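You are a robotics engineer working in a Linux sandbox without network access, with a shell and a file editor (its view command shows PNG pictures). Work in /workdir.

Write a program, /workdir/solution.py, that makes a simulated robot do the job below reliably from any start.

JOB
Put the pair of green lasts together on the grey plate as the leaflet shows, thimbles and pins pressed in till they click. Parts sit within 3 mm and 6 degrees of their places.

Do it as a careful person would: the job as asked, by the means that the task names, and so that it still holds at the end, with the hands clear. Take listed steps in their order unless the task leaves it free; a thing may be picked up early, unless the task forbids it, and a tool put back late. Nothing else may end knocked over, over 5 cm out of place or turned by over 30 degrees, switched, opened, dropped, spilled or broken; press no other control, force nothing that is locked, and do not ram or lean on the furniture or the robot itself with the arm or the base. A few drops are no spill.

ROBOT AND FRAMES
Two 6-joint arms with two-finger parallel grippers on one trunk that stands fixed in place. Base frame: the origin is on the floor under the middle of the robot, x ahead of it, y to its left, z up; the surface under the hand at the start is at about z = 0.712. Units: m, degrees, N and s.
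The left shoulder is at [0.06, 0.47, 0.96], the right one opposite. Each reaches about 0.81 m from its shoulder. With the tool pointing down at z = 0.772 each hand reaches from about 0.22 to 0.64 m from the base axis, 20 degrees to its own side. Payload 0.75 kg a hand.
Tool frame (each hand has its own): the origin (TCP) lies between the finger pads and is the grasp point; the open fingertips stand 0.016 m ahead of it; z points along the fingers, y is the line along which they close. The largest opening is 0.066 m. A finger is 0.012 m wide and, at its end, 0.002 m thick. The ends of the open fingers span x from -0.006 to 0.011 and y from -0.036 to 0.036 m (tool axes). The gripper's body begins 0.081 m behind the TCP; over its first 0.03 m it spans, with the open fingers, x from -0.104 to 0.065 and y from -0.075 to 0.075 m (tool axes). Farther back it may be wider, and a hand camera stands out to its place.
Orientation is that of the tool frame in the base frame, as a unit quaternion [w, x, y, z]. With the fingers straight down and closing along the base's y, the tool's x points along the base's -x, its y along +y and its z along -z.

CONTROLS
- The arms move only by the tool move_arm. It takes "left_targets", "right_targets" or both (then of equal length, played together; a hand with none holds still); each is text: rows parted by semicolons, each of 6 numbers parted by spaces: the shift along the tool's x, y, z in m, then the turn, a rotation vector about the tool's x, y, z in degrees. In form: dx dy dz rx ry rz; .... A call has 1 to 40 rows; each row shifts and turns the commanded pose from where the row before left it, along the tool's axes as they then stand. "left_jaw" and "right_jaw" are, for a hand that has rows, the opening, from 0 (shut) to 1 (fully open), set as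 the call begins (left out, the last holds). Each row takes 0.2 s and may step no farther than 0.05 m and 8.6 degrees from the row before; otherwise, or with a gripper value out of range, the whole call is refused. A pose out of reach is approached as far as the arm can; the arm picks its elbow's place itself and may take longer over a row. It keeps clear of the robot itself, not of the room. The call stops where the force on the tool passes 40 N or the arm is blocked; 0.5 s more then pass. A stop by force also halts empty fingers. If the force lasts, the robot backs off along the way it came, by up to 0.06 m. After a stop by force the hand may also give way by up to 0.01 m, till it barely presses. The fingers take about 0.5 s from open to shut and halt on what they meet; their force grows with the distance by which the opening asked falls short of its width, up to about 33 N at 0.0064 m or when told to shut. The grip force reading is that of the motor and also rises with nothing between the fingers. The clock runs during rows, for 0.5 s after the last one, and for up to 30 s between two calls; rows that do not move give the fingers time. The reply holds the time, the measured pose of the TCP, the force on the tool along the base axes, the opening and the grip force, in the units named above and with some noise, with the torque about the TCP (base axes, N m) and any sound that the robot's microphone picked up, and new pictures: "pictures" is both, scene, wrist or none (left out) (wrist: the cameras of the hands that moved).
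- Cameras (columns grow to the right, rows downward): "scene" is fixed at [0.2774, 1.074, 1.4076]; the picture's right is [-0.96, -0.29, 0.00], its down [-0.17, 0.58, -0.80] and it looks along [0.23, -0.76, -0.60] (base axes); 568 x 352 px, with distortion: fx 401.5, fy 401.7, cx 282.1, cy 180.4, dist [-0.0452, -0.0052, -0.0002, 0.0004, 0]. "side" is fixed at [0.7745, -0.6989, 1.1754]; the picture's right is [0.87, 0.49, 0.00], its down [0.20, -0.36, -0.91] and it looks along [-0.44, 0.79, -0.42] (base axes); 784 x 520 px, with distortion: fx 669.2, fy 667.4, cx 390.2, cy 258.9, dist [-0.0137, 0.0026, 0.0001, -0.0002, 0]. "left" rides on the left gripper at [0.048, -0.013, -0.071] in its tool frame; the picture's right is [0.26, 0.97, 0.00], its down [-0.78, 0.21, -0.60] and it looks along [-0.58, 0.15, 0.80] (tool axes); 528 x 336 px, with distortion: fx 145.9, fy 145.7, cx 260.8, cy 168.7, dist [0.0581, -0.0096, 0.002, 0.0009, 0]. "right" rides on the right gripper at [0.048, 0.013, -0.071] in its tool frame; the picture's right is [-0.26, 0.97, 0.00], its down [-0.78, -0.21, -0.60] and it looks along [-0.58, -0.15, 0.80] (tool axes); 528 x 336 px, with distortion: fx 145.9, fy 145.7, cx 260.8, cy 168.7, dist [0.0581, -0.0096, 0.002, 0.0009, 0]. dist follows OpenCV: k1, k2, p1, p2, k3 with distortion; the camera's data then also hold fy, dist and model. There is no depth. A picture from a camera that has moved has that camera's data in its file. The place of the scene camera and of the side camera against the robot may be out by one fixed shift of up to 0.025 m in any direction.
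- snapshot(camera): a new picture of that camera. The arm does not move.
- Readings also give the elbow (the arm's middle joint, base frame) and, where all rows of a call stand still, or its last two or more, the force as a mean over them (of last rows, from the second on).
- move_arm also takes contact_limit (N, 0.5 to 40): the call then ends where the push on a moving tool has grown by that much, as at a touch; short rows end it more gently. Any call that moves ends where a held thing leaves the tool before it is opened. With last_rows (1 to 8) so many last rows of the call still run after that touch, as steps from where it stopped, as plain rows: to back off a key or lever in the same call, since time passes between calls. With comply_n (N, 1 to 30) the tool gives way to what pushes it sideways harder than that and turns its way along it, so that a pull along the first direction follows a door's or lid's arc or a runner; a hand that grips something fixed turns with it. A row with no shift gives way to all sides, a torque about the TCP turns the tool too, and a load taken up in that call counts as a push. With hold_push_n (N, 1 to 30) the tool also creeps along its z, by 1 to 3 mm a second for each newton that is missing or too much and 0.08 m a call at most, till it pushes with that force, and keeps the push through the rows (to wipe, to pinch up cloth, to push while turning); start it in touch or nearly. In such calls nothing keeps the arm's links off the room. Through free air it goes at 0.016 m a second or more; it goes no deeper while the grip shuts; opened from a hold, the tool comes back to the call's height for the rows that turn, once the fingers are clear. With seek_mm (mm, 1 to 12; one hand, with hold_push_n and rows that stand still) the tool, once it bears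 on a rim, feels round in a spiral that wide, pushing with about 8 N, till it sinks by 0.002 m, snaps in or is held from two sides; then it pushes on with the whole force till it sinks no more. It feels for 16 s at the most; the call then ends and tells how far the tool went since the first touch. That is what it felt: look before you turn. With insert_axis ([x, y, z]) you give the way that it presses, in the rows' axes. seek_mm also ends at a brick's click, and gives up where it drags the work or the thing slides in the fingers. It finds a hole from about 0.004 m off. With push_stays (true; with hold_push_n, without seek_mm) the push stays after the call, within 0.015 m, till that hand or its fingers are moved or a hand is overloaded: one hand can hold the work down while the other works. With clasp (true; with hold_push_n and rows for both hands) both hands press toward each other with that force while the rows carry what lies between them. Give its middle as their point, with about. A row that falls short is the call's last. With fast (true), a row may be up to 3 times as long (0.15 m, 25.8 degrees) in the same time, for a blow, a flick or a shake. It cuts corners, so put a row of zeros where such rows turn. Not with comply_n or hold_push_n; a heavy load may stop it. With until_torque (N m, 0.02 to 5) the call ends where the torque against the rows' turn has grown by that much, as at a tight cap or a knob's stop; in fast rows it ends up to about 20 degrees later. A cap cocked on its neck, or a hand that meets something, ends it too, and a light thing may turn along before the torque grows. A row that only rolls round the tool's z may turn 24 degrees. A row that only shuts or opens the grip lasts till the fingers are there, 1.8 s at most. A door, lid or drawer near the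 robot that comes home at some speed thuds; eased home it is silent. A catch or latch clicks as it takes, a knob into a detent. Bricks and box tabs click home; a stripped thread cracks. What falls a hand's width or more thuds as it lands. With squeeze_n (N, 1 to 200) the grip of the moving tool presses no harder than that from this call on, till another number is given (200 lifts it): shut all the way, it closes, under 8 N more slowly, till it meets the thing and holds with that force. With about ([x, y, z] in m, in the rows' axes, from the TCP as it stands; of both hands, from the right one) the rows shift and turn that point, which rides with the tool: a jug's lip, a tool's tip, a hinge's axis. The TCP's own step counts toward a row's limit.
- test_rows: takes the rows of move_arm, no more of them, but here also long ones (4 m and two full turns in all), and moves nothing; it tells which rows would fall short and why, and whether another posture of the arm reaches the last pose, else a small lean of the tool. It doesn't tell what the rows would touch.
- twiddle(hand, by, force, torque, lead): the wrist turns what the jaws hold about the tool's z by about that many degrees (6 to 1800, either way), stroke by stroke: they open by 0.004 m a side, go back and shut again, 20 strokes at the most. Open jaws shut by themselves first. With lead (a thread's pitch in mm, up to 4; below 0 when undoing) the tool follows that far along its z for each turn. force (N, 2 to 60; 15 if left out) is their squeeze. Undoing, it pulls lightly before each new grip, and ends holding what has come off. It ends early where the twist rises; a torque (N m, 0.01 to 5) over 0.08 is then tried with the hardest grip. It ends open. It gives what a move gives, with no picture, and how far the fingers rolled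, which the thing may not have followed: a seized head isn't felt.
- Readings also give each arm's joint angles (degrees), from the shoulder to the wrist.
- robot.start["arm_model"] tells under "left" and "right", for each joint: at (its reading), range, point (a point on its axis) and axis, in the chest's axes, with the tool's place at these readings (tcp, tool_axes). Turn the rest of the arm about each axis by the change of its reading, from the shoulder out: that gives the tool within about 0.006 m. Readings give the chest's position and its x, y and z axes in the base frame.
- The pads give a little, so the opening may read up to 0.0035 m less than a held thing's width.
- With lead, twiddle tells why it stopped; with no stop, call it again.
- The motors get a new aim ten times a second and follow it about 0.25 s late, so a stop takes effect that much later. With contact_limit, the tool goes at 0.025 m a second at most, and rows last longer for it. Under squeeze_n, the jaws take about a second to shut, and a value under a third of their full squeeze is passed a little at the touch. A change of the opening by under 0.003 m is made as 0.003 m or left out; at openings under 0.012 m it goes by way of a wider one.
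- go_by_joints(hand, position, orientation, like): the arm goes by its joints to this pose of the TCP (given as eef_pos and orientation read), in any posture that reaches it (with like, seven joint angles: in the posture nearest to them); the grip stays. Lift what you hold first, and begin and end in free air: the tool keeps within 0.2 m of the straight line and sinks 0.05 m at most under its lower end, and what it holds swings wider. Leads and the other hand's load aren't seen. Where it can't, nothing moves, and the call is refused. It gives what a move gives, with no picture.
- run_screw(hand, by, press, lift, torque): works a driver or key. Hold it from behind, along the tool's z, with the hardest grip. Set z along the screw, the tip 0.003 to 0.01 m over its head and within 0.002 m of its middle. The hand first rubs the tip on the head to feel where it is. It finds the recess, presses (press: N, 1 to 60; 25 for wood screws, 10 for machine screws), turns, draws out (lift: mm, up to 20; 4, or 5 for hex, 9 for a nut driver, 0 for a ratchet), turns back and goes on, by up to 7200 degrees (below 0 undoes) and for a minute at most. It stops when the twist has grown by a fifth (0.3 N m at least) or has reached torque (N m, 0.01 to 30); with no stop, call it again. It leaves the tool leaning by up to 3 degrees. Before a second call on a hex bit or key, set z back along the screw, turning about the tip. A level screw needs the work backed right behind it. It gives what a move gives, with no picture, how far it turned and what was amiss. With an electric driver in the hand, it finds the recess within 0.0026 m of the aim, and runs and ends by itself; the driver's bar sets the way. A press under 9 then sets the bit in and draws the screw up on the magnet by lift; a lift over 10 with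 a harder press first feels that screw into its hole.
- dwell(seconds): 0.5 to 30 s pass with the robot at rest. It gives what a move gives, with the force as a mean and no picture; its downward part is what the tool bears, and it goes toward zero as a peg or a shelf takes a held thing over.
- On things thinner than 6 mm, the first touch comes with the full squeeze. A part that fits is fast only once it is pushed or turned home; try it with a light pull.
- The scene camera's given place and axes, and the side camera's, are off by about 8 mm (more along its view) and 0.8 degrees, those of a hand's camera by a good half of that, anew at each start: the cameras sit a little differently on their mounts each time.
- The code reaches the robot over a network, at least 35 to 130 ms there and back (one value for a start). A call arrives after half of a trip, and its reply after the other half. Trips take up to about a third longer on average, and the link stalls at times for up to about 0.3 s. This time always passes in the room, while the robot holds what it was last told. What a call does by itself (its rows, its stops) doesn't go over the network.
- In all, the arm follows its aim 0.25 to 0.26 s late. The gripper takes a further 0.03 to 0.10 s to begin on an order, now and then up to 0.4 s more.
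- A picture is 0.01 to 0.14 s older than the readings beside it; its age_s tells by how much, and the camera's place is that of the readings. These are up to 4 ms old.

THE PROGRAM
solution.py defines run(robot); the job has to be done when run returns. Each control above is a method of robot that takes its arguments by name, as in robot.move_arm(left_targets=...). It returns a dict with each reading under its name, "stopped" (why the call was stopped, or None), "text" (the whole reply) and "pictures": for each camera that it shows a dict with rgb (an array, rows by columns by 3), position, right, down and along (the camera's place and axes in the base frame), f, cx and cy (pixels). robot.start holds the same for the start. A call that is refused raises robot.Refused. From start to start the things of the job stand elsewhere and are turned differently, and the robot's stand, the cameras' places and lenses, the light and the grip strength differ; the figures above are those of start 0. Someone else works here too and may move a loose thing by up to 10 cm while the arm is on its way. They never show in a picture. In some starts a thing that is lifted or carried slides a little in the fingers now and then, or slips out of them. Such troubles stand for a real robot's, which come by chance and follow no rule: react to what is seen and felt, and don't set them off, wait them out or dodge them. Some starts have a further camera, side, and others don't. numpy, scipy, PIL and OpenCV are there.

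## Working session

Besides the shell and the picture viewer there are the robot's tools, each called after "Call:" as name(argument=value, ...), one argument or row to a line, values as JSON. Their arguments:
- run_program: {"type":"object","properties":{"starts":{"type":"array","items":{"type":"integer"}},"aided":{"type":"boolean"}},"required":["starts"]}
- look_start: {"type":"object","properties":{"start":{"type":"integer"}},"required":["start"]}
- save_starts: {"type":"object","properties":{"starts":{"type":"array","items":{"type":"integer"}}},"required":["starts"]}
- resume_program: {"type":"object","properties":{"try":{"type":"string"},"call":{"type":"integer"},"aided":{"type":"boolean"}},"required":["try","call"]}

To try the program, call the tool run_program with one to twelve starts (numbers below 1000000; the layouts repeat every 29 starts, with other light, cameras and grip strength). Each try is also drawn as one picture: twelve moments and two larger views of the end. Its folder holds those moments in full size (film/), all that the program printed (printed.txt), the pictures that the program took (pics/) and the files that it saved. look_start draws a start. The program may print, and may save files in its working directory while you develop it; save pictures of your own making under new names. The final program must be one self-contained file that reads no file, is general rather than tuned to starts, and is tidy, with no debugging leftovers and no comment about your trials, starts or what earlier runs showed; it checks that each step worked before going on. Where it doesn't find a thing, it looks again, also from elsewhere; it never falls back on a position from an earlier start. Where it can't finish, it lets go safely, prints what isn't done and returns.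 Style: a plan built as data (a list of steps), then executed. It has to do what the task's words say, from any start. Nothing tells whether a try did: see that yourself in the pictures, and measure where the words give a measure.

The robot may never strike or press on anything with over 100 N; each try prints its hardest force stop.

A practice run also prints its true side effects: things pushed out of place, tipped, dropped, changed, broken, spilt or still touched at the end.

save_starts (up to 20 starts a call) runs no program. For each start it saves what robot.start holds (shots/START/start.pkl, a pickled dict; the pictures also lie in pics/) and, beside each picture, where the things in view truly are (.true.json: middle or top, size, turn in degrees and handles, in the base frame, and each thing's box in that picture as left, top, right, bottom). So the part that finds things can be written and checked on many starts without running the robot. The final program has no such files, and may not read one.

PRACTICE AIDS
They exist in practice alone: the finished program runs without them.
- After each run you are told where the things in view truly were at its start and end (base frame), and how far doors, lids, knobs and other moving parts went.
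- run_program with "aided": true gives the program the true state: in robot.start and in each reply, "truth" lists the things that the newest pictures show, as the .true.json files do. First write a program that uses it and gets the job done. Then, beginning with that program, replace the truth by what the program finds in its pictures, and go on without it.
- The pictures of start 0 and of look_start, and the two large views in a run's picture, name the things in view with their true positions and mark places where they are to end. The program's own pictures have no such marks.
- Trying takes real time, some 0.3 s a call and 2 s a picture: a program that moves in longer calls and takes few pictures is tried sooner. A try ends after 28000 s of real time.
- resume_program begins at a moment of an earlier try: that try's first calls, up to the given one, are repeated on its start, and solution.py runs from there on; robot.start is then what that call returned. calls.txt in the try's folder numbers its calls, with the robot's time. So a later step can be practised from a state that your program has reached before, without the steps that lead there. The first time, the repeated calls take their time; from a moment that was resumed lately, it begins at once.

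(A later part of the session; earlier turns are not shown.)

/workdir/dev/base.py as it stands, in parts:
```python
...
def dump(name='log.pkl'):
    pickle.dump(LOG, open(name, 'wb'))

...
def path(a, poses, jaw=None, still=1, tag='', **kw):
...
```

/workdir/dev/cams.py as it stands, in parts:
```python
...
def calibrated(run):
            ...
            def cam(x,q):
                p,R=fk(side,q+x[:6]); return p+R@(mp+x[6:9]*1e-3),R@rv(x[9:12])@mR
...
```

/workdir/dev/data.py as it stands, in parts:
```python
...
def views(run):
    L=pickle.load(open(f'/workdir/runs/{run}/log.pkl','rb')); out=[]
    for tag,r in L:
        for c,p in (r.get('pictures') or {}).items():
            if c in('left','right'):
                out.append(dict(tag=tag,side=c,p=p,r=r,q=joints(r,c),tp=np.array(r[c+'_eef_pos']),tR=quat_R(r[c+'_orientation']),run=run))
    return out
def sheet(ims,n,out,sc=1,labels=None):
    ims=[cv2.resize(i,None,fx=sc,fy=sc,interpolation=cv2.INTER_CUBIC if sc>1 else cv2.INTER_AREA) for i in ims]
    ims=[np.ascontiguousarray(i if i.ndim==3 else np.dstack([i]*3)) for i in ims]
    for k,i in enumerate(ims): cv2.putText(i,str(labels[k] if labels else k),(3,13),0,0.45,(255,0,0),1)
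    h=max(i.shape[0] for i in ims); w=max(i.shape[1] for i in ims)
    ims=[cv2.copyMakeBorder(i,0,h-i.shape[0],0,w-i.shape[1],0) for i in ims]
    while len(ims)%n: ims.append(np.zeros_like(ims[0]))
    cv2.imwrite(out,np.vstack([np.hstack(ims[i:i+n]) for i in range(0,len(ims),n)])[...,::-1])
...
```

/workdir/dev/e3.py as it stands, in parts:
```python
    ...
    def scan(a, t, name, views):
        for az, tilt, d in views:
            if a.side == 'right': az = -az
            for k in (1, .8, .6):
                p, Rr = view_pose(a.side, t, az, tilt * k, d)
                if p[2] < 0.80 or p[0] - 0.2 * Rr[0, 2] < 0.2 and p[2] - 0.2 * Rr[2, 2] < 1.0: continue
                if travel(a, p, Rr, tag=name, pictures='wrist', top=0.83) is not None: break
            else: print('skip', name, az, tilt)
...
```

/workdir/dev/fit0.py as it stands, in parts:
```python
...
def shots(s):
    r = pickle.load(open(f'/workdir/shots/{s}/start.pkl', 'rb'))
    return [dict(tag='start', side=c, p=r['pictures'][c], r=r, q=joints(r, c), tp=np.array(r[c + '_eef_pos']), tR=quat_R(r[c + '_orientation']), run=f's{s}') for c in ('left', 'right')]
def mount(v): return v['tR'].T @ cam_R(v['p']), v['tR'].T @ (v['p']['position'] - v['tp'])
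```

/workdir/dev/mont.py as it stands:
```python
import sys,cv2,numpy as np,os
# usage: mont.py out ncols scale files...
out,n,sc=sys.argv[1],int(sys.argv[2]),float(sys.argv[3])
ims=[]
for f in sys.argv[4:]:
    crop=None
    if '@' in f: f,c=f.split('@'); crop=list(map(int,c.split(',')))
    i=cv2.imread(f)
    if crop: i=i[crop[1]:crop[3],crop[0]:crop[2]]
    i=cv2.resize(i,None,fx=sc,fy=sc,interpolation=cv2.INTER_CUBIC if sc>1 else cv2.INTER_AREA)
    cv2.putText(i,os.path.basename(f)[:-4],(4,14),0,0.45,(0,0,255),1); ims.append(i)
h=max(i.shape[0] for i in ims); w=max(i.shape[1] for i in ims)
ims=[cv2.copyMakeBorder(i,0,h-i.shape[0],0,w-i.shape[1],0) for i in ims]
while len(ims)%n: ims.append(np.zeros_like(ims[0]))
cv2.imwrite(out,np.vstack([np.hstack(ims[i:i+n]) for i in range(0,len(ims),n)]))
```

```bash
mkdir -p /workdir/src; cd /workdir; cat > src/10_geom.py <<'E'
import cv2
import numpy as np

MM = 1e-3
DEG = np.pi / 180
TABLE = 0.712
UP = np.array([0.0, 0.0, 1.0])
SIGN = {"left": 1, "right": -1}


# ---------------------------------------------------------------- poses

def turn(vector):
    """Rotation matrix of a rotation vector in radians."""
    return cv2.Rodrigues(np.array(vector, float))[0]


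def about(axis, degrees):
    """Rotation matrix about the axis 'x', 'y' or 'z'."""
    return turn(np.eye(3)["xyz".index(axis)] * degrees * DEG)


def turn_vector(rotation):
    """Rotation vector of a rotation matrix, in radians."""
    skew = (rotation - rotation.T)[[2, 0, 1], [1, 2, 0]] / 2
    sine, cosine = np.linalg.norm(skew), (np.trace(rotation) - 1) / 2
    if cosine < -0.99:
        return cv2.Rodrigues(np.array(rotation))[0].ravel()
    return skew * (np.arctan2(sine, cosine) / sine if sine > 1e-12 else 1.0)


def pose(place=(0, 0, 0), rotation=np.eye(3)):
    out = np.eye(4)
    out[:3, :3], out[:3, 3] = rotation, place
    return out


def flat(x, y, yaw=0.0, z=TABLE):
    return pose((x, y, z), about("z", yaw))


def inverse(frame):
    return pose(-frame[:3, 3] @ frame[:3, :3], frame[:3, :3].T)


def carry(frame, points):
    return np.asarray(points) @ frame[:3, :3].T + frame[:3, 3]


def shifted(frame, shift):
    return pose(frame[:3, 3] + shift, frame[:3, :3])


def nudged(frame, step):
    """The frame shifted by step[:3] and turned about its own origin by step[3:]."""
    return pose(frame[:3, 3] + step[:3], turn(step[3:]) @ frame[:3, :3])


def step_to(start, end):
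    """The step that nudges one frame into another."""
    return np.r_[end[:3, 3] - start[:3, 3], turn_vector(end[:3, :3] @ start[:3, :3].T)]


def lever(arm):
    """Maps a small step about one point to the same motion about a point `arm` away."""
    out = np.eye(6)
    out[:3, 3:] = np.cross(np.eye(3), arm).T
    return out


def spread(mm, degrees, rotation=np.eye(3)):
    """Covariance of a step, from its deviations along and about the axes of `rotation`."""
    root = np.kron(np.eye(2), rotation) * np.r_[np.ones(3) * mm * MM, np.ones(3) * degrees * DEG]
    return root @ root.T


def unit(vectors):
    return vectors / (np.linalg.norm(vectors, axis=-1, keepdims=True) + 1e-15)


def heading(vector):
    return np.arctan2(vector[1], vector[0]) / DEG


def angle(a, b):
    return np.arccos(np.clip(unit(a) @ unit(b), -1, 1)) / DEG


# ---------------------------------------------------------------- meshes

# How the colour changes across an edge, from outside to inside; "any" has no fixed sense.
CUES = {"any": (0, 0, 0), "dark": (-.33, -.34, -.33), "green": (-.7, 1, -.3), "brass": (.8, .1, -.9),
        "red": (1, -.7, -.3), "bare": (.7, -1, .3)}
CUE_COLOURS = np.array(list(CUES.values()), np.float32)


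class Mesh:
    """Corner points, quadrilateral faces, and edges as (point, point, face, face, cue)."""

    def __init__(self, points, faces, edges, solid):
        self.points, self.faces, self.edges, self.solid = points, faces, edges, solid
        corners = points[faces]
        self.normals = unit(np.cross(corners[:, 2] - corners[:, 0], corners[:, 3] - corners[:, 1]))
        self.middles = corners.mean(1)
        self.triangles = np.r_[faces[solid][:, :3], faces[solid][:, [0, 2, 3]]]

    def __add__(self, other):
        p, f = len(self.points), len(self.faces)
        return Mesh(np.r_[self.points, other.points], np.r_[self.faces, other.faces + p],
                    np.r_[self.edges, other.edges + [p, p, f, f, 0]], np.r_[self.solid, other.solid])

    def moved(self, frame):
        return Mesh(carry(frame, self.points), self.faces, self.edges, self.solid)

    def mirrored(self):
        return Mesh(self.points * [1, -1, 1], self.faces[:, ::-1], self.edges, self.solid)


def loft(rings, cue):
    """A closed solid through anticlockwise rings of points in mm, from the bottom up."""
    rings = np.array(rings, float) * MM
    ends = np.repeat(rings[[0, -1]].mean(1, keepdims=True), rings.shape[1], 1)
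    rings = np.r_[ends[:1], rings, ends[1:]]
    point = np.arange(rings.size // 3).reshape(rings.shape[:2])
    face, beside = point[:-1], np.roll(point, -1, 1)
    faces = np.stack([point[:-1], beside[:-1], beside[1:], point[1:]], -1).reshape(-1, 4)
    upright = np.stack([point[:-1], point[1:], face, np.roll(face, 1, 1)], -1)[1:-1]
    level = np.stack([point[1:-1], beside[1:-1], face[1:], face[:-1]], -1)
    edges = np.r_[upright.reshape(-1, 4), level.reshape(-1, 4)]
    edges = np.c_[edges, np.full(len(edges), list(CUES).index(cue))]
    return Mesh(rings.reshape(-1, 3), faces, edges, np.ones(len(faces), bool))


def rim(ring, cue):
    """The border of a flat patch that is seen from above only, such as the mouth of a hole."""
    n = len(ring)
    k = np.arange(n)
    faces = np.array([np.arange(4) * n // 4, [0] * 4])
    edges = np.c_[k, (k + 1) % n, 0 * k, 0 * k + 1, 0 * k + list(CUES).index(cue)]
    return Mesh(np.array(ring) * MM, faces, edges, np.zeros(2, bool))


def circle(radius, z, at=(0, 0), n=16):
    a = np.arange(n) * 2 * np.pi / n
    radius = radius * (1 + 3.3 / n ** 2)
    return np.c_[at[0] + radius * np.cos(a), at[1] + radius * np.sin(a), np.full(n, z)]


def oblong(x0, x1, y0, y1, z):
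    return np.array([[x0, y0, z], [x1, y0, z], [x1, y1, z], [x0, y1, z]], float)


def lathe(profile, cue, at=(0, 0), n=16):
    return loft([circle(radius, z, at, n) for radius, z in profile], cue)


def joined(meshes):
    return sum(meshes[1:], meshes[0])
E
cat > src/30_vision.py <<'E'


# ---------------------------------------------------------------- fitting meshes to pictures

class View:
    """A picture with the pose of its camera and a mask of the pixels that show the scene."""

    def __init__(self, picture, camera, balance=1.0):
        self.rgb = (picture["rgb"] * balance).astype(np.float32)
        self.camera = camera
        self.focus = np.array([picture["f"], picture.get("fy", picture["f"])])
        self.centre = np.array([picture["cx"], picture["cy"]])
        self.bend = picture.get("dist", [0] * 5)[:4]
        self.free = np.zeros(self.rgb.shape[:2], np.uint8)
        self.free[3:-3, 3:-3] = 1
        self.slopes = {}

    def pixels(self, points):
        local = (points - self.camera[:3, 3]) @ self.camera[:3, :3]
        xy = np.clip(local[..., :2] / np.maximum(local[..., 2:], 1e-3), -3, 3)
        x, y = xy[..., 0], xy[..., 1]
        r = np.minimum(x * x + y * y, 5)
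        k1, k2, p1, p2 = self.bend
        k = 1 + r * (k1 + k2 * r)
        bent = np.stack([x * k + 2 * p1 * x * y + p2 * (r + 2 * x * x), y * k + 2 * p2 * x * y + p1 * (r + 2 * y * y)], -1)
        return bent * self.focus + self.centre

    def sample(self, image, pixels, how=cv2.INTER_LINEAR):
        """Values of an image of this view's size at a two-dimensional array of pixels."""
        return cv2.remap(image, pixels.astype(np.float32), None, how)

    def shows(self, points):
        return self.sample(self.free, self.pixels(points)[None], cv2.INTER_NEAREST)[0] > 0

    def slope(self, cue, blur):
        """Gradient of a cue, squashed so that faint and strong edges count much alike."""
        if (cue, blur) not in self.slopes:
            smooth = cv2.GaussianBlur(self.rgb, (0, 0), blur)
            value = smooth @ CUE_COLOURS[cue or 1] / (smooth.mean(2) + 25)
            if cue < 2:
                value = -np.log(smooth.mean(2) + 25)
            slope = np.dstack([cv2.Sobel(value, -1, 1, 0), cv2.Sobel(value, -1, 0, 1)]) * (blur * 0.3)
            self.slopes[cue, blur] = slope / np.sqrt((slope ** 2).sum(2, keepdims=True) + 0.12 ** 2) * self.free[..., None]
        return self.slopes[cue, blur]


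def hidden(view, points, triangles):
    """Which points lie behind one of the triangles."""
    points, triangles = carry(inverse(view.camera), points), carry(inverse(view.camera), triangles)
    triangles = triangles[(triangles[..., 2] > 0.004).all(1)]
    p, t = points[:, :2] / points[:, 2:], triangles[..., :2] / triangles[..., 2:]
    low, high = t.min(1), t.max(1)
    i, j = np.nonzero((p[:, :1] >= low[:, 0]) & (p[:, :1] <= high[:, 0]) & (p[:, 1:] >= low[:, 1]) & (p[:, 1:] <= high[:, 1]))
    d = t[j] - p[i, None]
    share = d[:, [1, 2, 0], 0] * d[:, [2, 0, 1], 1] - d[:, [1, 2, 0], 1] * d[:, [2, 0, 1], 0]
    share /= share.sum(1, keepdims=True) + 1e-18
    nearness = (share / triangles[j, :, 2]).sum(1)
    out = np.zeros(len(points), bool)
    out[i[(share >= 0).all(1) & (nearness * (points[i, 2] - 1.2 * MM) > 1)]] = True
    return out


class Outline:
    """Points along the visible edges of a mesh, with their outward directions in the picture."""

    def __init__(self, view, mesh, frame, others=()):
        eye = view.camera[:3, 3]
        facing = (mesh.normals * unit(carry(inverse(frame), eye) - mesh.middles)).sum(1) > np.where(mesh.solid, 0, 0.2)
        edges = mesh.edges[facing[mesh.edges[:, 2]] != facing[mesh.edges[:, 3]]]
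        corners = carry(frame, mesh.points)
        ends = view.pixels(corners[edges[:, :2]])
        run = np.r_[0, np.cumsum(np.minimum(np.linalg.norm(ends[:, 1] - ends[:, 0], axis=1), 500) / 2.2)]
        at = np.arange(0.5, max(run[-1], 0.6))
        edge = np.clip(np.searchsorted(run, at) - 1, 0, len(edges) - 1)
        share, edges = ((at - run[edge]) / (np.diff(run)[edge] + 1e-9))[:, None], edges[edge]
        a, b = corners[edges[:, 0]], corners[edges[:, 1]]
        points = a + (b - a) * share
        inward = carry(frame, mesh.middles[np.where(facing[edges[:, 2]], edges[:, 2], edges[:, 3])]) - points
        out = unit(np.cross(points - eye, b - a))
        out *= -np.sign((out * inward).sum(1, keepdims=True))
        seen = view.shows(points) & ((points - eye) @ view.camera[:3, 2] > 0.015)
        screens = np.concatenate([corners[mesh.triangles], *others])
        seen[seen] = ~hidden(view, (points + out * 0.4 * MM)[seen], screens)
        self.edges, self.share, self.points, self.cues = edges[seen], share[seen], points[seen], edges[seen, 4]
        self.pixels = view.pixels(self.points)
        self.flow = (view.pixels(self.points[:, None] + 1e-5 * np.eye(3)) - self.pixels[:, None]) / 1e-5
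        along = np.einsum("nij,ni->nj", self.flow, (b - a)[seen])
        across = unit(along[:, ::-1] * [1, -1])
        self.across = across * np.sign(np.einsum("nij,ni,nj->n", self.flow, out[seen], across))[:, None]
        arms = self.points - frame[:3, 3]
        self.flow = np.concatenate([self.flow, np.cross(arms[..., None], self.flow, axis=1)], 1)
        self.rates = np.einsum("nij,nj->ni", self.flow, self.across)

    def peaks(self, view, reach):
        """Offsets and strengths of the colour steps within `reach` pixels across each point."""
        offsets = np.arange(-reach - 1.5, reach + 1.51, 0.5)
        lines = self.pixels[:, None] + offsets[:, None] * self.across[:, None]
        along = (self.across[:, ::-1] * [1, -1])[:, None]
        s = sum(view.sample(view.rgb, lines + k * along, cv2.INTER_CUBIC) for k in (-0.9, 0, 0.9)) / 3
        step = (s[:, :-6] + 2 * s[:, 1:-5] + s[:, 2:-4] - s[:, 4:-2] - 2 * s[:, 5:-1] - s[:, 6:]) / 4
        e = np.where(self.cues[:, None] == 0, np.sqrt((step ** 2).mean(2)), (step * CUE_COLOURS[self.cues][:, None]).sum(2))
        before, here, after = e[:, :-2], e[:, 1:-1], e[:, 2:]
        contrast = here / (s[:, 4:-4].mean(2) + 25) * view.sample(view.free, lines[:, 4:-4], cv2.INTER_NEAREST)
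        peak = (here >= before) & (here > after) & (contrast > 0.02)
        place = offsets[4:-4] + 0.25 * (before - after) / np.where(peak, before - 2 * here + after, -1) * peak
        contrast = contrast * peak
        return place, contrast ** 2 / (contrast ** 2 + 0.07 ** 2) * np.sqrt(contrast / (contrast.max(1, keepdims=True) + 1e-9))


def match(place, strength, expected, blur):
    """For each outline point the offset of its likely edge, and the trust in it."""
    weight = strength * np.exp(-0.5 * ((place - expected[:, None]) / blur) ** 2)
    total = weight.sum(1)
    return (weight * place).sum(1) / (total + 1e-9), total / (total + 0.15)


NORMAL_DRAWS = np.random.default_rng(0).standard_normal((1500, 6))


def rough_steps(view, line, doubt, count):
    """The few distinct steps within `doubt` that lay an outline best on the picture's edges."""
    pick = np.unique(np.linspace(0, len(line.cues) - 1, 160).astype(int))
    flow, cues = line.flow[pick], line.cues[pick]
    draws = NORMAL_DRAWS @ np.linalg.cholesky(doubt + 1e-14 * np.eye(6)).T
    moves = np.tensordot(draws, flow, (1, 1))
    blur = float(np.clip(np.round(moves.std(0).mean() / 3), 1, 3))
    score = -0.004 * (NORMAL_DRAWS ** 2).sum(1)
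    for cue in np.unique(cues):
        k = cues == cue
        agree = -(view.sample(view.slope(cue, blur), line.pixels[pick][k] + moves[:, k]) * line.across[pick][k]).sum(2)
        score += (agree if cue else np.abs(agree)).mean(1) * np.sqrt(k.mean())
    steps = []
    for _ in range(count):
        best = score.argmax()
        steps.append(draws[best])
        score[np.linalg.norm(moves - moves[best], axis=2).mean(1) < 1.5 * blur + 1] = -9
    return steps


class Fit:
    """A mesh laid on a picture: its pose, the doubt left in it, and the share of its edges that were found."""

    def __init__(self, view, mesh, guess, doubt, others=(), step=np.zeros(6), blurs=(2.5, 1.7, 1.2, 0.9, 0.7)):
        prior = np.linalg.inv(doubt)
        self.frame, self.doubt, self.quality, self.count, self.worth = guess, doubt, 0.0, 0, -9.0
        for blur in blurs:
            self.line = line = Outline(view, mesh, nudged(guess, step), others)
            if len(line.cues) < 12:
                return
            place, strength = line.peaks(view, np.ceil(2.5 * blur + 1))
            change = np.zeros(6)
            for _ in range(4):
                offset, trust = match(place, strength, line.rates @ change, blur)
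                weighted = line.rates.T * trust * 0.4 / blur ** 2
                self.knowledge = weighted @ line.rates
                change = np.linalg.solve(self.knowledge + prior, weighted @ offset - prior @ step)
            step = step + change
        self.trust = trust
        self.frame, self.doubt = nudged(guess, step), np.linalg.inv(self.knowledge + prior)
        self.quality, self.count, self.surprise = trust.mean(), len(trust), step @ prior @ step
        kinds = [line.cues == cue for cue in np.unique(line.cues)]
        balanced = np.average([trust[k].mean() for k in kinds], weights=[np.sqrt(k.sum()) for k in kinds])
        self.worth = balanced * self.count / (self.count + 10) - 0.003 * self.surprise


def best_fit(view, mesh, guess, doubt, others=(), tries=3):
    """The best of the fits from a guess and from the rough matches around it."""
    fits = [Fit(view, mesh, guess, doubt, others)]
    line = Outline(view, mesh, guess, others)
    if len(line.cues) >= 12:
        fits += [Fit(view, mesh, guess, doubt, others, step) for step in rough_steps(view, line, doubt, tries)]
    return max(fits, key=lambda fit: fit.worth)
E
cat > dev/lib.py <<'E'
import glob,sys,pickle,os,json,time
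for f in sorted(glob.glob('/workdir/src/[1-9]*.py')): exec(compile(open(f).read(),f,'exec'))
sys.path.insert(0,'/workdir/dev')
import data as D, base as B
from data import sheet, plot
np.set_printoptions(precision=2,suppress=True,linewidth=200)
def draw(view,lines,sc=2,box=None,gamma=1):
    im=cv2.resize((255*(np.clip(view.rgb,0,255)/255)**gamma).astype(np.uint8),None,fx=sc,fy=sc,interpolation=cv2.INTER_CUBIC)
    for l in lines:
        px=view.pixels(l.line.points) if hasattr(l,'line') else l.pixels; w=getattr(l,'trust',np.ones(len(px)))
        for u,t in zip(px,w if len(w)==len(px) else np.zeros(len(px))): cv2.circle(im,tuple(((u+.5)*sc-.5).round().astype(int).tolist()),1 if sc>1.5 else 0,(255,0,255) if t>.5 else (0,160,255),-1)
    if box is not None:
        x0,y0,x1,y1=[int(b*sc) for b in box]; im=im[max(y0,0):y1,max(x0,0):x1]
    return im
def gn(V,x,prior,state,idx,sigs,h=1e-5,verbose=True,wt=1.):
    """state(x,v)->(mesh,frame): frame in the world of v['view'].camera"""
    x=np.array(x,float); n=len(x)
    for sig in sigs:
        r0,Jp=prior(x); data=[]
        for v in V:
            mesh,T=state(x,v); view=v['view']; l=Outline(view,mesh,T,v.get('others',())); v['line']=l
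            if 'keep' in v:
                m=v['keep'](carry(inverse(T),l.points))
                for a in('edges','share','points','cues','pixels','flow','across','rates'): setattr(l,a,getattr(l,a)[m])
            if len(l.cues)<6: v['rms']=v['w']=0; continue
            pos,st=l.peaks(view,np.ceil(2.5*sig+1)); I=np.array(idx(v)); J=[]
            for i in I:
                y=x.copy(); y[i]+=h; m2,T2=state(y,v); a,b=m2.points[l.edges[:,0]],m2.points[l.edges[:,1]]
                J.append(((carry(T2,a+(b-a)*l.share)-l.points)*l.rates[:,:3]).sum(1)/h)
            data.append((v,I,np.stack(J,1),pos,st))
        dx=np.zeros(n)
        for it in range(4):
            H=Jp.T@Jp; b=-Jp.T@r0
            for v,I,J,pos,st in data:
                mu,w=match(pos,st,J@dx[I],sig); ww=wt*w/sig**2
                H[np.ix_(I,I)]+=J.T@(J*ww[:,None]); b[I]+=J.T@(ww*mu)
                e=mu-J@dx[I]; v['rms']=np.sqrt(np.sum(w*e**2)/(w.sum()+1e-9)); v['w']=w.mean(); v['line'].trust=w
            dx=np.linalg.solve(H,b)
        x+=dx
    if verbose: print('rms',round(np.mean([v['rms'] for v in V]),3),'w',round(np.mean([v['w'] for v in V]),3),flush=True)
    return x,np.sqrt(np.diag(np.linalg.inv(H)))
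def capprior(x0,sg,reg=None):
    if reg is None: return lambda x:((x-x0)/sg,np.diag(1/sg))
    return lambda x:(np.r_[(x-x0)/sg,reg@x],np.r_[np.diag(1/sg),reg])
def things(s):
    T={}
    for f in glob.glob(f'/workdir/shots/{s%29}/pics/*.true.json'):
        for t in json.load(open(f))['things']:
            if 'centre' in t: T[t['name'],tuple(t['centre'])]=t
    return list(T.values())
E
cat > tmp/finger.py <<'E'
exec(open('/workdir/dev/lib.py').read())
from functools import lru_cache
import fit0
N=13
@lru_cache(400)
def finger(th,o):
    a=np.array(th[:12]).reshape(3,4); zs=[-50,-12,th[12]]
    m=loft([oblong(x0,x1,o*500+y0,o*500+y1,z) for (x0,x1,y0,y1),z in zip(a,zs)],'dark'); return m+m.mirrored()
th0=np.r_[np.array([[-24.2,22.9,6.7,27],[-11,14.4,3.1,14],[-.8,8.5,.5,2.4]]).ravel(),16]
V=[v for v in D.views('007_start11') if v['tag']=='jaw' and v['r'][v['side']+'_opening']>.003]
for v in V: v['g']=0+(v['side']=='right'); v['o']=v['r'][v['side']+'_opening']
G=[fit0.mount(V[1]),fit0.mount(V[0])]
for s in range(29):
    if s==11: continue
    for v in fit0.shots(s): v['g']=len(G); v['o']=.066; G.append(fit0.mount(v)); V.append(v)
G=[pose(p,R) for R,p in G]
x=np.r_[th0,np.zeros(6*len(G))]
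def state(x,v): return finger(tuple(x[:N]),v['o']),inverse(nudged(G[v['g']],x[N+6*v['g']:][:6]))
for v in V: v['view']=View(v['p'],np.eye(4)); v['keep']=lambda X:(X[:,2]>-.048)&((X[:,2]>-.012)|(X[:,0]<0))
sg=np.r_[[3]*12,3,np.tile([.003]*3+[.006]*3,len(G))]
ps=lambda v:list(range(N+6*v['g'],N+6+6*v['g']))
x,s=gn(V,x,capprior(x.copy(),sg),state,lambda v:list(range(N))+ps(v),(14,12,10,8,6,5,5,4,3,2,2,1.5,1.5,1,1,1,.7,.7),wt=.4)
print(x[:12].reshape(3,4),x[12],s[:N])
d=x[N:].reshape(-1,6)*[1e3,1e3,1e3,57.3,57.3,57.3]; print(d[:4],d.mean(0),d.std(0)); print(np.array([v['w'] for v in V]))
pickle.dump([nudged(g,x[N+6*i:][:6]) for i,g in enumerate(G)],open('tmp/mounts.pkl','wb'))
E
time python3 tmp/finger.py
```

```text
rms 0.218 w 0.835
[[-24.6   22.9    6.61  27.  ]
 [-10.94  14.71   2.84  14.26]
 [ -0.77   8.92   0.15   2.12]] 16.454309870987657 [0.42 3.   0.08 3.   0.42 0.4  0.07 0.38 0.4  0.39 0.07 0.19 0.43]
[[ 2.63  0.75  3.57  0.23  0.42  0.01]
 [-6.   -0.53  4.39 -0.53 -0.25 -0.59]
 [ 7.03 -2.56  0.21 -0.18  0.07  0.08]
 [-1.04 -1.99 -2.14 -0.32  0.28  0.11]] [-0.01 -0.53 -0.01 -0.07  0.   -0.03] [4.   3.39 4.3  0.24 0.2  0.25]
[0.79 0.85 0.78 0.86 0.79 0.87 0.78 0.86 0.86 0.86 0.85 0.85 0.86 0.83 0.84 0.84 0.82 0.79 0.85 0.83 0.84 0.86 0.86 0.84 0.87 0.86 0.84 0.8  0.83 0.83 0.86 0.84 0.8  0.8  0.8  0.84 0.81 0.86 0.84
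 0.83 0.86 0.82 0.86 0.83 0.86 0.84 0.77 0.81 0.86 0.85 0.82 0.84 0.84 0.83 0.81 0.82 0.84 0.82 0.86 0.83 0.86 0.85 0.85 0.85 0.84 0.84]
real	0m6.616s
user	0m8.580s
sys	0m0.408s
```

```bash
cd /workdir; cat > dev/scan.py <<'E'
exec(open('/workdir/dev/lib.py').read())
from functools import lru_cache
import cams
def scans():
    out=[]
    for run in('006_start11','005_start0'):
        for v in cams.calibrated(run):
            if v['tag'] in('start','leaf'): continue
            v['view']=View(v['p'],pose(v['pc'],v['Rc'])); v['view'].free[v['mask']]=0; v['things']=v['r'].get('truth') or things(0); out.append(v)
    return out
def refine(build,th0,sth,items,sigs,reg=None,dcam=(.0015,.006),dobj=(.0005,.0005,.006),far=.2,box=(60,25,468,150),W=None,dz=None):
    """items: name->(key, frame_of(truth)); build(th,key)->mesh"""
    W=W or scans(); V=[];O=[];C=[];objs={}; N=len(th0); build=lru_cache(3000)(build)
    for v in W:
        for t in v['things']:
            if t['name'] not in items: continue
            c=np.array(t['centre']); uv=v['view'].pixels(c)
            if (c-v['pc'])@v['Rc'][:,2]<.02 or np.linalg.norm(c-v['pc'])>far or not(box[0]<uv[0]<box[2] and box[1]<uv[1]<box[3]): continue
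            key=(v['run'],t['name'],tuple(c))
            if key not in objs: objs[key]=len(O); O.append(items[t['name']][1](t))
            if not C or C[-1] is not v: C.append(v)
            V.append(dict(v,key=items[t['name']][0],o=objs[key],cam=len(C)-1,uv=uv))
    x=np.r_[th0,np.zeros(3*len(O)+6*len(C))]; M=N+3*len(O)
    for i,v in enumerate(C): x[M+6*i:][:6]=v.get('d',0)
    x0=x.copy()
    def state(x,v):
        e=x[N+3*v['o']:][:3]; cam=v['view'].camera
        return build(tuple(x[:N]),v['key']),cam@inverse(nudged(cam,x[M+6*v['cam']:][:6]))@nudged(O[v['o']],np.r_[e[:2],0,0,0,e[2]])
    sg=np.r_[sth,np.tile(dobj,len(O)),np.tile([dcam[0]]*3+[dcam[1]]*3,len(C))]
    if reg is not None: reg=np.c_[reg,np.zeros((len(reg),len(x)-N))]
    for v in V:
        mesh,T=state(x,v); cam=v['view'].camera; L=lever(T[:3,3]-cam[:3,3])
        f=best_fit(v['view'],mesh,T,L@spread(dcam[0]*1e3,dcam[1]/DEG)@L.T+spread(.3,.3))
        if f.quality>.3: x[M+6*v['cam']:][:6]=step_to(cam,nudged(O[v['o']],np.zeros(6))@inverse(f.frame)@cam)
    idx=lambda v:list(range(N))+list(range(N+3*v['o'],N+3*v['o']+3))+list(range(M+6*v['cam'],M+6*v['cam']+6))
    print(len(V),'sightings',len(O),'objects')
    x,s=gn(V,x,capprior(x0,sg,reg),state,idx,sigs)
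    print('objects',x[N:M].reshape(-1,3)*[1e3,1e3,57.3]); print('cams',(x[M:].reshape(-1,6)*[1e3,1e3,1e3,57.3,57.3,57.3]).std(0))
    for i,v in enumerate(C): v['dfit']=x[M+6*i:][:6]
    return x[:N],s[:N],V
def crops(V,r,sc,n,out,N=24):
    V=sorted(V,key=lambda v:-len(v['line'].cues))[:N]
    sheet([draw(v['view'],[v['line']],sc,(v['uv'][0]-r,v['uv'][1]-r,v['uv'][0]+r,v['uv'][1]+r)) for v in V],n,out,1,[v['i'] for v in V])
E
cat > tmp/last.py <<'E'
exec(open('/workdir/dev/scan.py').read())
ZL=np.array([0,3,8,15,21,27,32,40,51,63.]); NR=len(ZL); NP=9; K=NR*NP
def contour(a,z,cut):
    back,front=a[:2]; c=np.arccos((2*cut-back-front)/(front-back))
    f=np.r_[np.linspace(-c,c,22,endpoint=False),np.linspace(c,2*np.pi-c,18,endpoint=False)]
    return np.c_[(back+front)/2+(front-back)/2*np.cos(f),np.sin(np.outer(f,[1,2,3,4]))@a[2:6]+np.cos(np.outer(f,[0,1,2]))@a[6:9],np.full(40,z)]
def last(th,key):
    part,s=key; th=np.array(th); A=th[:K].reshape(NR,NP); cut,zs,zt,bx,by,br,hx,hy,hr,dx,dy,dr,dh,hr2=th[K:K+14]
    Z=ZL.copy(); Z[6]=zs; Z[-1]=zt
    R=np.array([contour(a,z,cut) for a,z in zip(A,Z)])
    if part=='body':
        H=R[6:].copy(); H[0]+=(H[1]-H[0])*.01; H[:,:23]=np.linspace(H[:,0],H[:,22],23,axis=1)
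        m=loft(np.r_[R[:7],H],'green')+rim(circle(br,zt,(bx,by)),'dark')+rim(circle(hr,zs,(hx,hy)),'dark')+lathe([(dr,zs),(dr,zs+dh-1),(dr*.6,zs+dh)],'bare',(dx,dy),10)
    else: m=(loft(R[6:,:23],'green')+rim(circle(hr2,zt,(hx,hy)),'dark')).moved(pose((0,0,-zs*MM)))
    return m if s>0 else m.mirrored()
old=pickle.load(open('tmp/last.pkl','rb'))[0]*1e3; A=old[:110].reshape(11,10)[:,[0,1,2,3,4,5,7,8,9]]
A=np.array([np.interp(ZL,[0,3,8,15,21,27,32,38,46,55,63],a) for a in A.T]).T
th0=np.r_[A.ravel(),old[110:]]
reg=[]
for j in range(NP):
    for i in range(1,NR-1):
        r=np.zeros(len(th0)); h1,h2=ZL[i]-ZL[i-1],ZL[i+1]-ZL[i]; r[[(i-1)*NP+j,i*NP+j,(i+1)*NP+j]]=np.array([h2,-h1-h2,h1])/(h1+h2)/(3 if j==1 else 1 if j in(0,2) else .4); reg.append(r)
fb=lambda t:flat(*t['centre'][:2],t['yaw']); fk=lambda t:fb(t)@pose((-.0092,0,0))
th,s,V=refine(last,th0,np.r_[np.tile([3,6,3,2,2,1,2,2,2],NR),2,2,.3,[2]*11],{'left last body':(('body',1),fb),'right last body':(('body',-1),fb),'left instep block':(('block',1),fk),'right instep block':(('block',-1),fk)},(2,2,1.5,1.5,1,1,1,.8,.8,.8,.7,.7),np.array(reg),dobj=(.0007,.0007,.008))
print(th[:K].reshape(NR,NP).round(1).tolist()); print(th[K:],s[K:])
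pickle.dump(th,open('tmp/last2.pkl','wb'))
crops([v for v in V if v['key'][0]=='body'],75,3,4,'tmp/a.png',8); crops([v for v in V if v['key'][0]=='block'],45,4,5,'tmp/b.png',10)
E
time python3 tmp/last.py; python3 dev/mont.py tmp/c.png 1 1 tmp/a.png tmp/b.png
```

```text
61 sightings 9 objects
rms 0.385 w 0.734
objects [[ 0.21  0.48 -0.08]
 [-0.37  0.32  0.69]
 [ 0.51  0.87  0.32]
 [-0.32  0.23  0.39]
 [-0.43 -0.14 -0.39]
 [-0.49  0.9   0.44]
 [-0.39 -0.18 -0.17]
 [-0.14  0.35 -0.14]
 [ 0.29  0.1   0.38]]
cams [0.7  0.86 0.9  0.24 0.28 0.2 ]
[[-57.7, 41.7, 24.4, 4.3, 7.0, 1.0, 0.8, 0.6, -1.6], [-63.9, 51.2, 27.2, 4.6, 6.6, -0.7, 1.0, -1.4, -2.5], [-72.4, 72.3, 25.9, 3.2, 4.3, -1.6, 0.1, -3.9, -3.4], [-73.0, 70.9, 28.2, 2.9, 2.5, -2.0, -0.2, -3.9, -3.3], [-72.9, 64.7, 26.5, 3.0, 2.9, -2.3, 0.5, -3.3, -3.0], [-71.5, 51.0, 26.4, 1.7, 3.1, -1.1, 0.9, -1.6, -1.7], [-70.0, 37.2, 26.0, 0.4, 2.9, -0.1, 0.9, -0.3, -0.8], [-67.1, 25.0, 23.5, -0.4, 2.2, 0.1, 0.8, -0.2, -0.1], [-62.8, 11.6, 18.2, -0.3, 1.9, 0.2, 0.9, -0.2, -0.2], [-57.3, 3.2, 13.4, 0.2, 1.3, -0.0, 1.0, -0.1, -0.1]]
[-22.76  33.12  63.93 -40.96   1.29   6.03 -10.04   1.16   3.29   8.28  -4.95   2.59   6.51   3.54] [0.31 0.08 0.1  0.31 0.3  0.02 0.31 0.3  0.03 0.31 0.3  0.04 0.12 0.04]
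real	0m23.812s
user	0m30.400s
sys	0m0.867s
```

View /workdir/tmp/c.png

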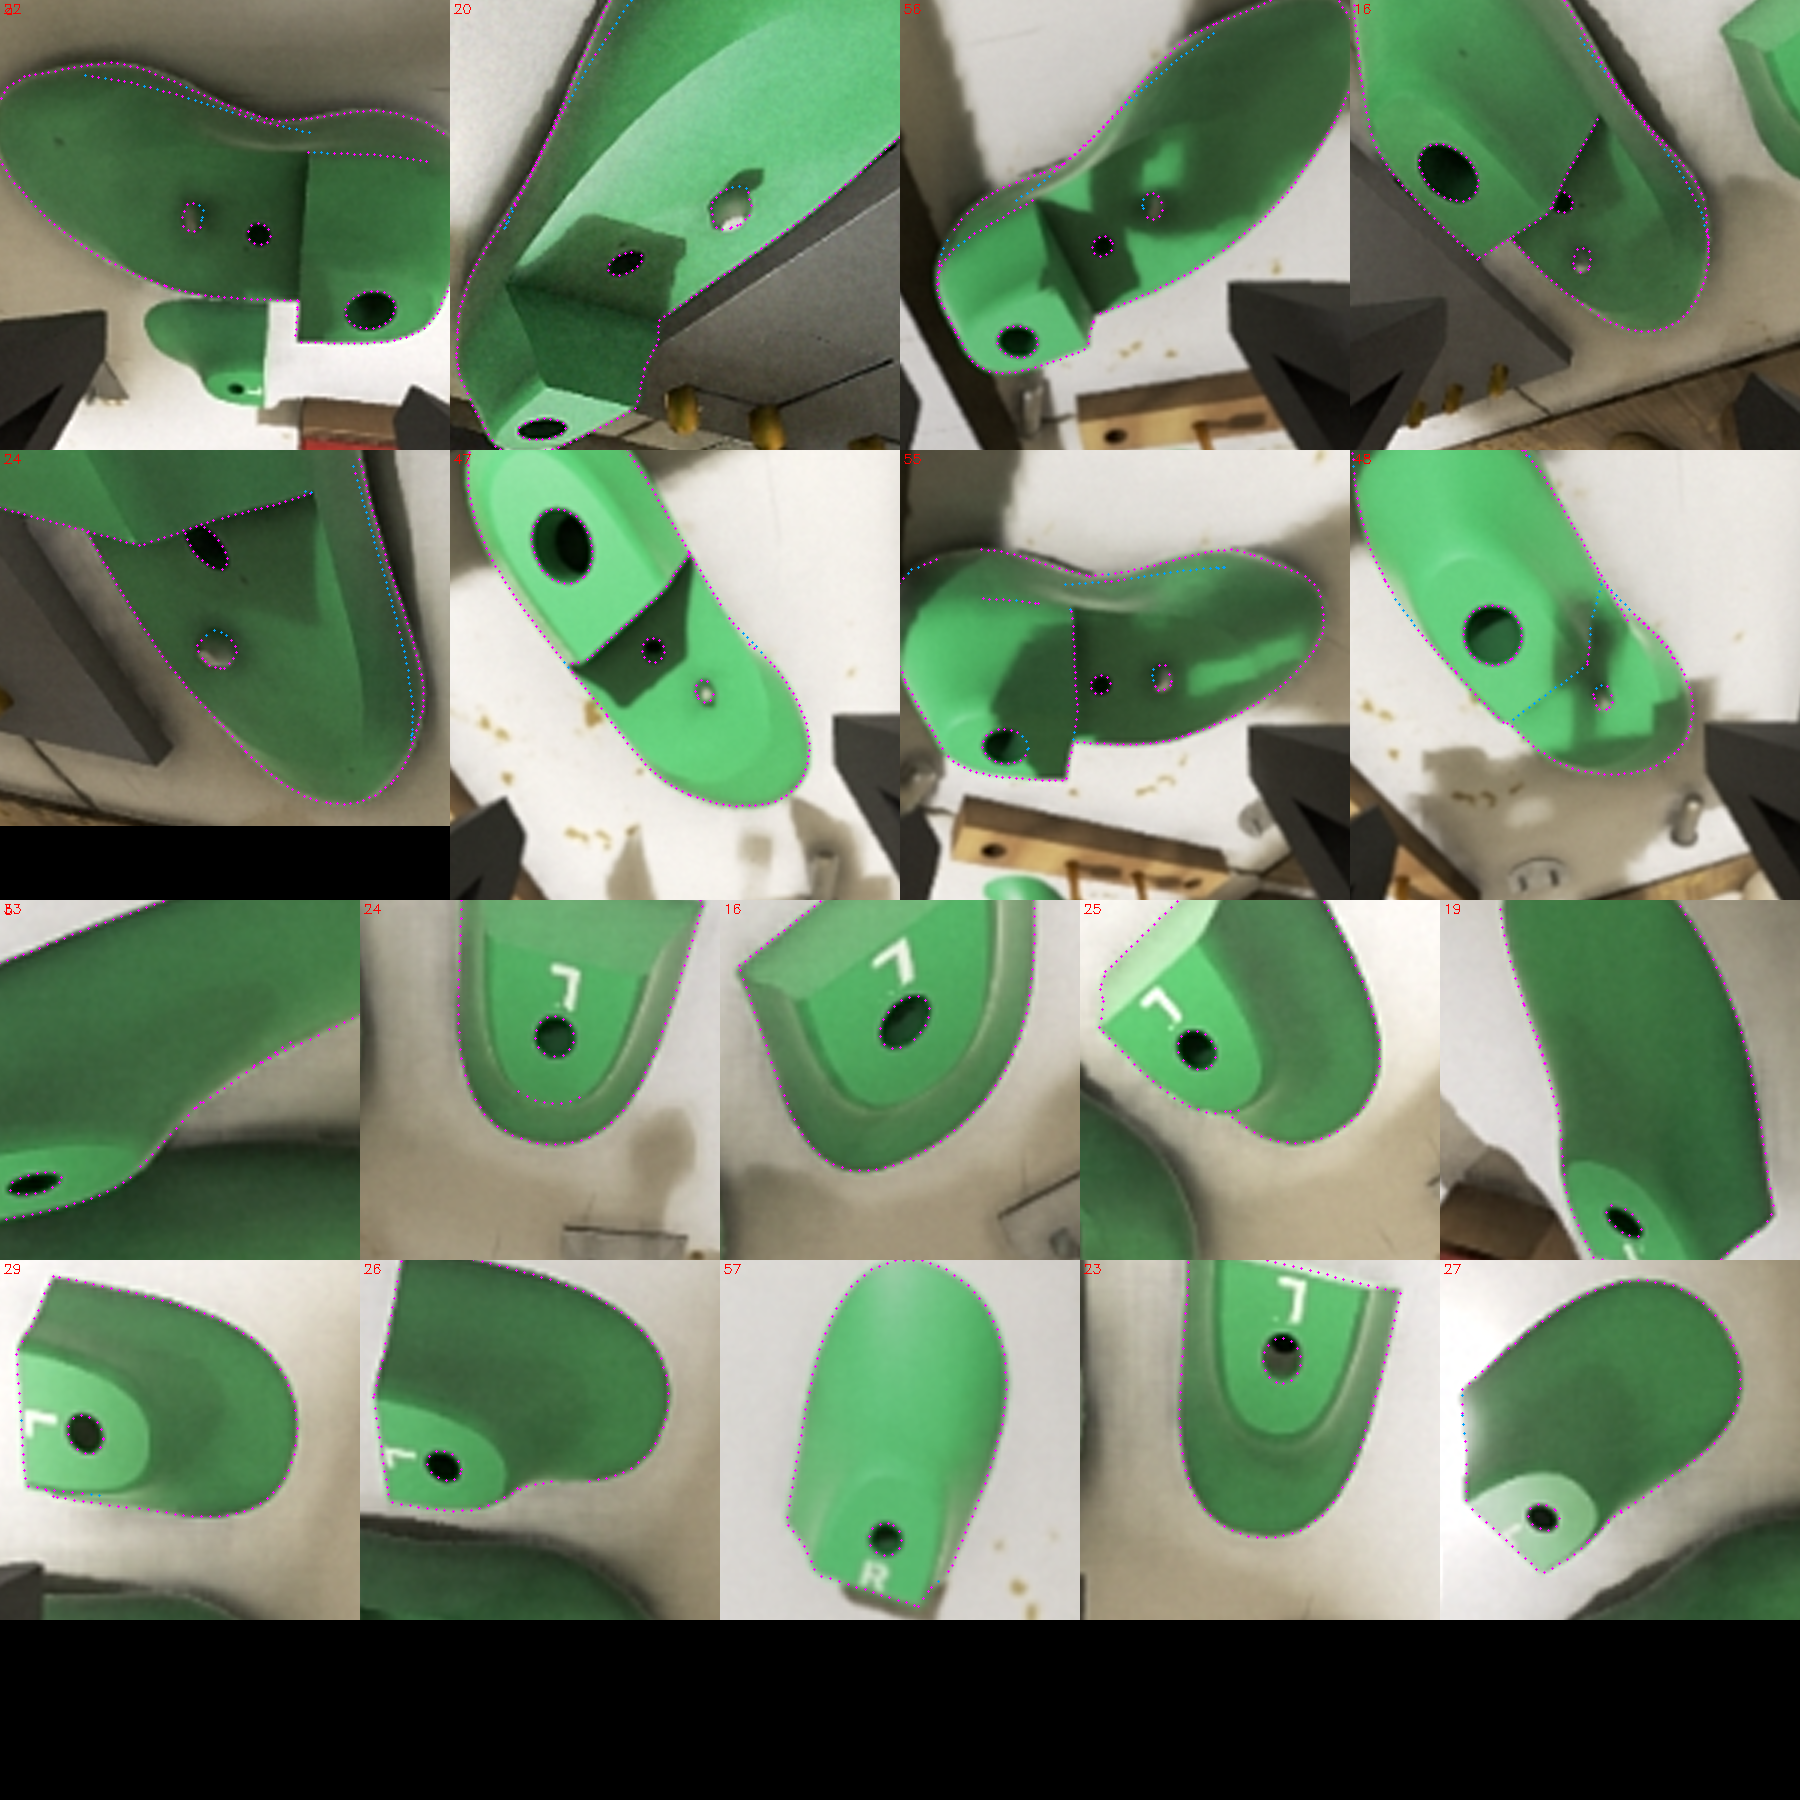

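```bash
cd /workdir; sed -i 's/ZL=np.array(\[0,3,8,15,21,27,32,40,51,63.\])/ZL=np.array([0,7,14,21,27,32,39,47,55,63.])/; s/Z\[6\]=zs/Z[5]=zs/; s/R\[6:\]/R[5:]/; s/R\[:7\]/R[:6]/; s/R\[6:,:23\]/R[5:,:23]/; s/(3 if j==1 else 1 if j in(0,2) else .4)/(2 if j==1 else .7 if j in(0,2) else .15)/; s/2,2,.3,\[2\]\*11/2,2,.05,[2]*11/; s/^reg=\[\]/th0[K+2]=63.2; reg=[]/' tmp/last.py; python3 tmp/last.py | tail -4
cat > tmp/small.py <<'E'
exec(open('/workdir/dev/scan.py').read())
W=scans(); fb=lambda t:flat(*t['centre'][:2],t['yaw'])
def heel(th,key):
    xb,xf,w,wf,p,q,t,sx,sy,sr,sh,st,sz=th
    f=np.linspace(np.pi/2,1.5*np.pi,19)
    x=xf-(xf-xb)*np.abs(np.cos(f)); y=np.sin(f)*(w+p/10*np.cos(f)**2*10+q*np.cos(f)**4+wf*np.cos(f))
    return loft([np.c_[x,y,np.full(19,z)] for z in(0,t)],'any')+joined([lathe([(sr,t),(sr,sz),(st,sh)],'any',(sx,s*sy),10) for s in(-1,1)])
th,s,V=refine(heel,[-16,16,20,0,3,0,1.5,1,11,2.2,13,1.2,11],[1,1,1,3,3,3,.5,3,2,1,.3,.5,1],{'heel plate':(0,fb)},(3,2,2,1.5,1.5,1,1,1,.8,.8,.7,.7),W=W,far=.17,box=(50,8,478,190),dobj=(.0005,.0005,.01))
print(th,s); crops(V,36,4,6,'tmp/a.png',18)
def thimble(th,key):
    r,rt,zt,fr,fh,hr=th
    return lathe([(rt,-16),(r,-16+zt),(r,16-fh),(fr,16-fh),(fr,16)],'any')+rim(circle(hr,16),'dark')
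ft=lambda t:pose(t['centre'][:2]+[TABLE+.0069],about('z',t['yaw'])@about('y',86))
th,s,V=refine(thimble,[5.8,4,3,8,2,3.5],[1,1,1,.3,1,1],{'steel thimble':(0,ft)},(3,2,2,1.5,1.5,1,1,1,.8,.8,.7,.7),W=W,far=.17,box=(50,8,478,190),dobj=(.0005,.0005,.01))
print(th,s); crops(V,36,4,6,'tmp/b.png',12)
E
python3 tmp/small.py; python3 dev/mont.py tmp/c.png 1 1 tmp/a.png tmp/b.png
```

```text
 [ 0.34  0.35  0.4 ]]
cams [0.72 0.78 0.95 0.2  0.25 0.2 ]
[[-56.5, 66.4, 25.4, 1.3, 3.4, -3.8, -0.4, -3.2, -3.0], [-71.5, 72.4, 27.2, 2.9, 3.1, -3.2, 0.3, -3.5, -3.4], [-73.2, 71.1, 27.5, 3.3, 3.0, -2.3, -0.0, -3.9, -3.3], [-72.7, 63.6, 26.8, 2.7, 3.1, -2.1, 0.5, -2.9, -2.7], [-71.3, 49.6, 26.4, 1.4, 3.1, -1.0, 1.0, -1.4, -1.7], [-70.0, 37.1, 26.0, 0.4, 2.9, -0.1, 1.1, -0.3, -0.8], [-67.3, 24.9, 23.8, -0.1, 2.3, 0.2, 1.0, -0.1, -0.1], [-64.0, 14.8, 19.5, -0.2, 2.0, 0.1, 1.0, -0.1, -0.1], [-61.2, 8.8, 16.7, -0.2, 1.9, 0.0, 1.0, 0.0, -0.2], [-57.1, 3.1, 13.4, 0.1, 1.2, 0.1, 1.1, -0.1, 0.0]]
[-22.74  32.5   63.23 -41.01   1.31   6.05 -10.05   1.26   3.31   8.26  -4.84   2.59   6.45   3.55] [0.31 0.06 0.05 0.31 0.3  0.02 0.31 0.3  0.03 0.31 0.3  0.04 0.12 0.04]
6 sightings 2 objects
rms 0.322 w 0.788
objects [[-0.04  0.15 -0.09]
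 [-0.56  0.98 -0.32]]
cams [0.34 0.69 0.72 0.14 0.16 0.08]
[-16.14  15.87  20.07  -2.73   4.4   -1.84   2.18  -0.48  10.23   2.32  13.07   1.4   11.68] [0.53 0.54 0.16 0.87 1.71 1.47 0.24 0.52 0.07 0.03 0.22 0.2  0.29]
3 sightings 1 objects
rms 0.546 w 0.285
objects [[-0.45 -0.2  -0.32]]
cams [2.24 0.64 0.99 0.07 0.27 0.1 ]
[4.79 4.   3.   7.73 3.26 3.5 ] [0.07 1.   1.   0.15 0.23 1.  ]
```

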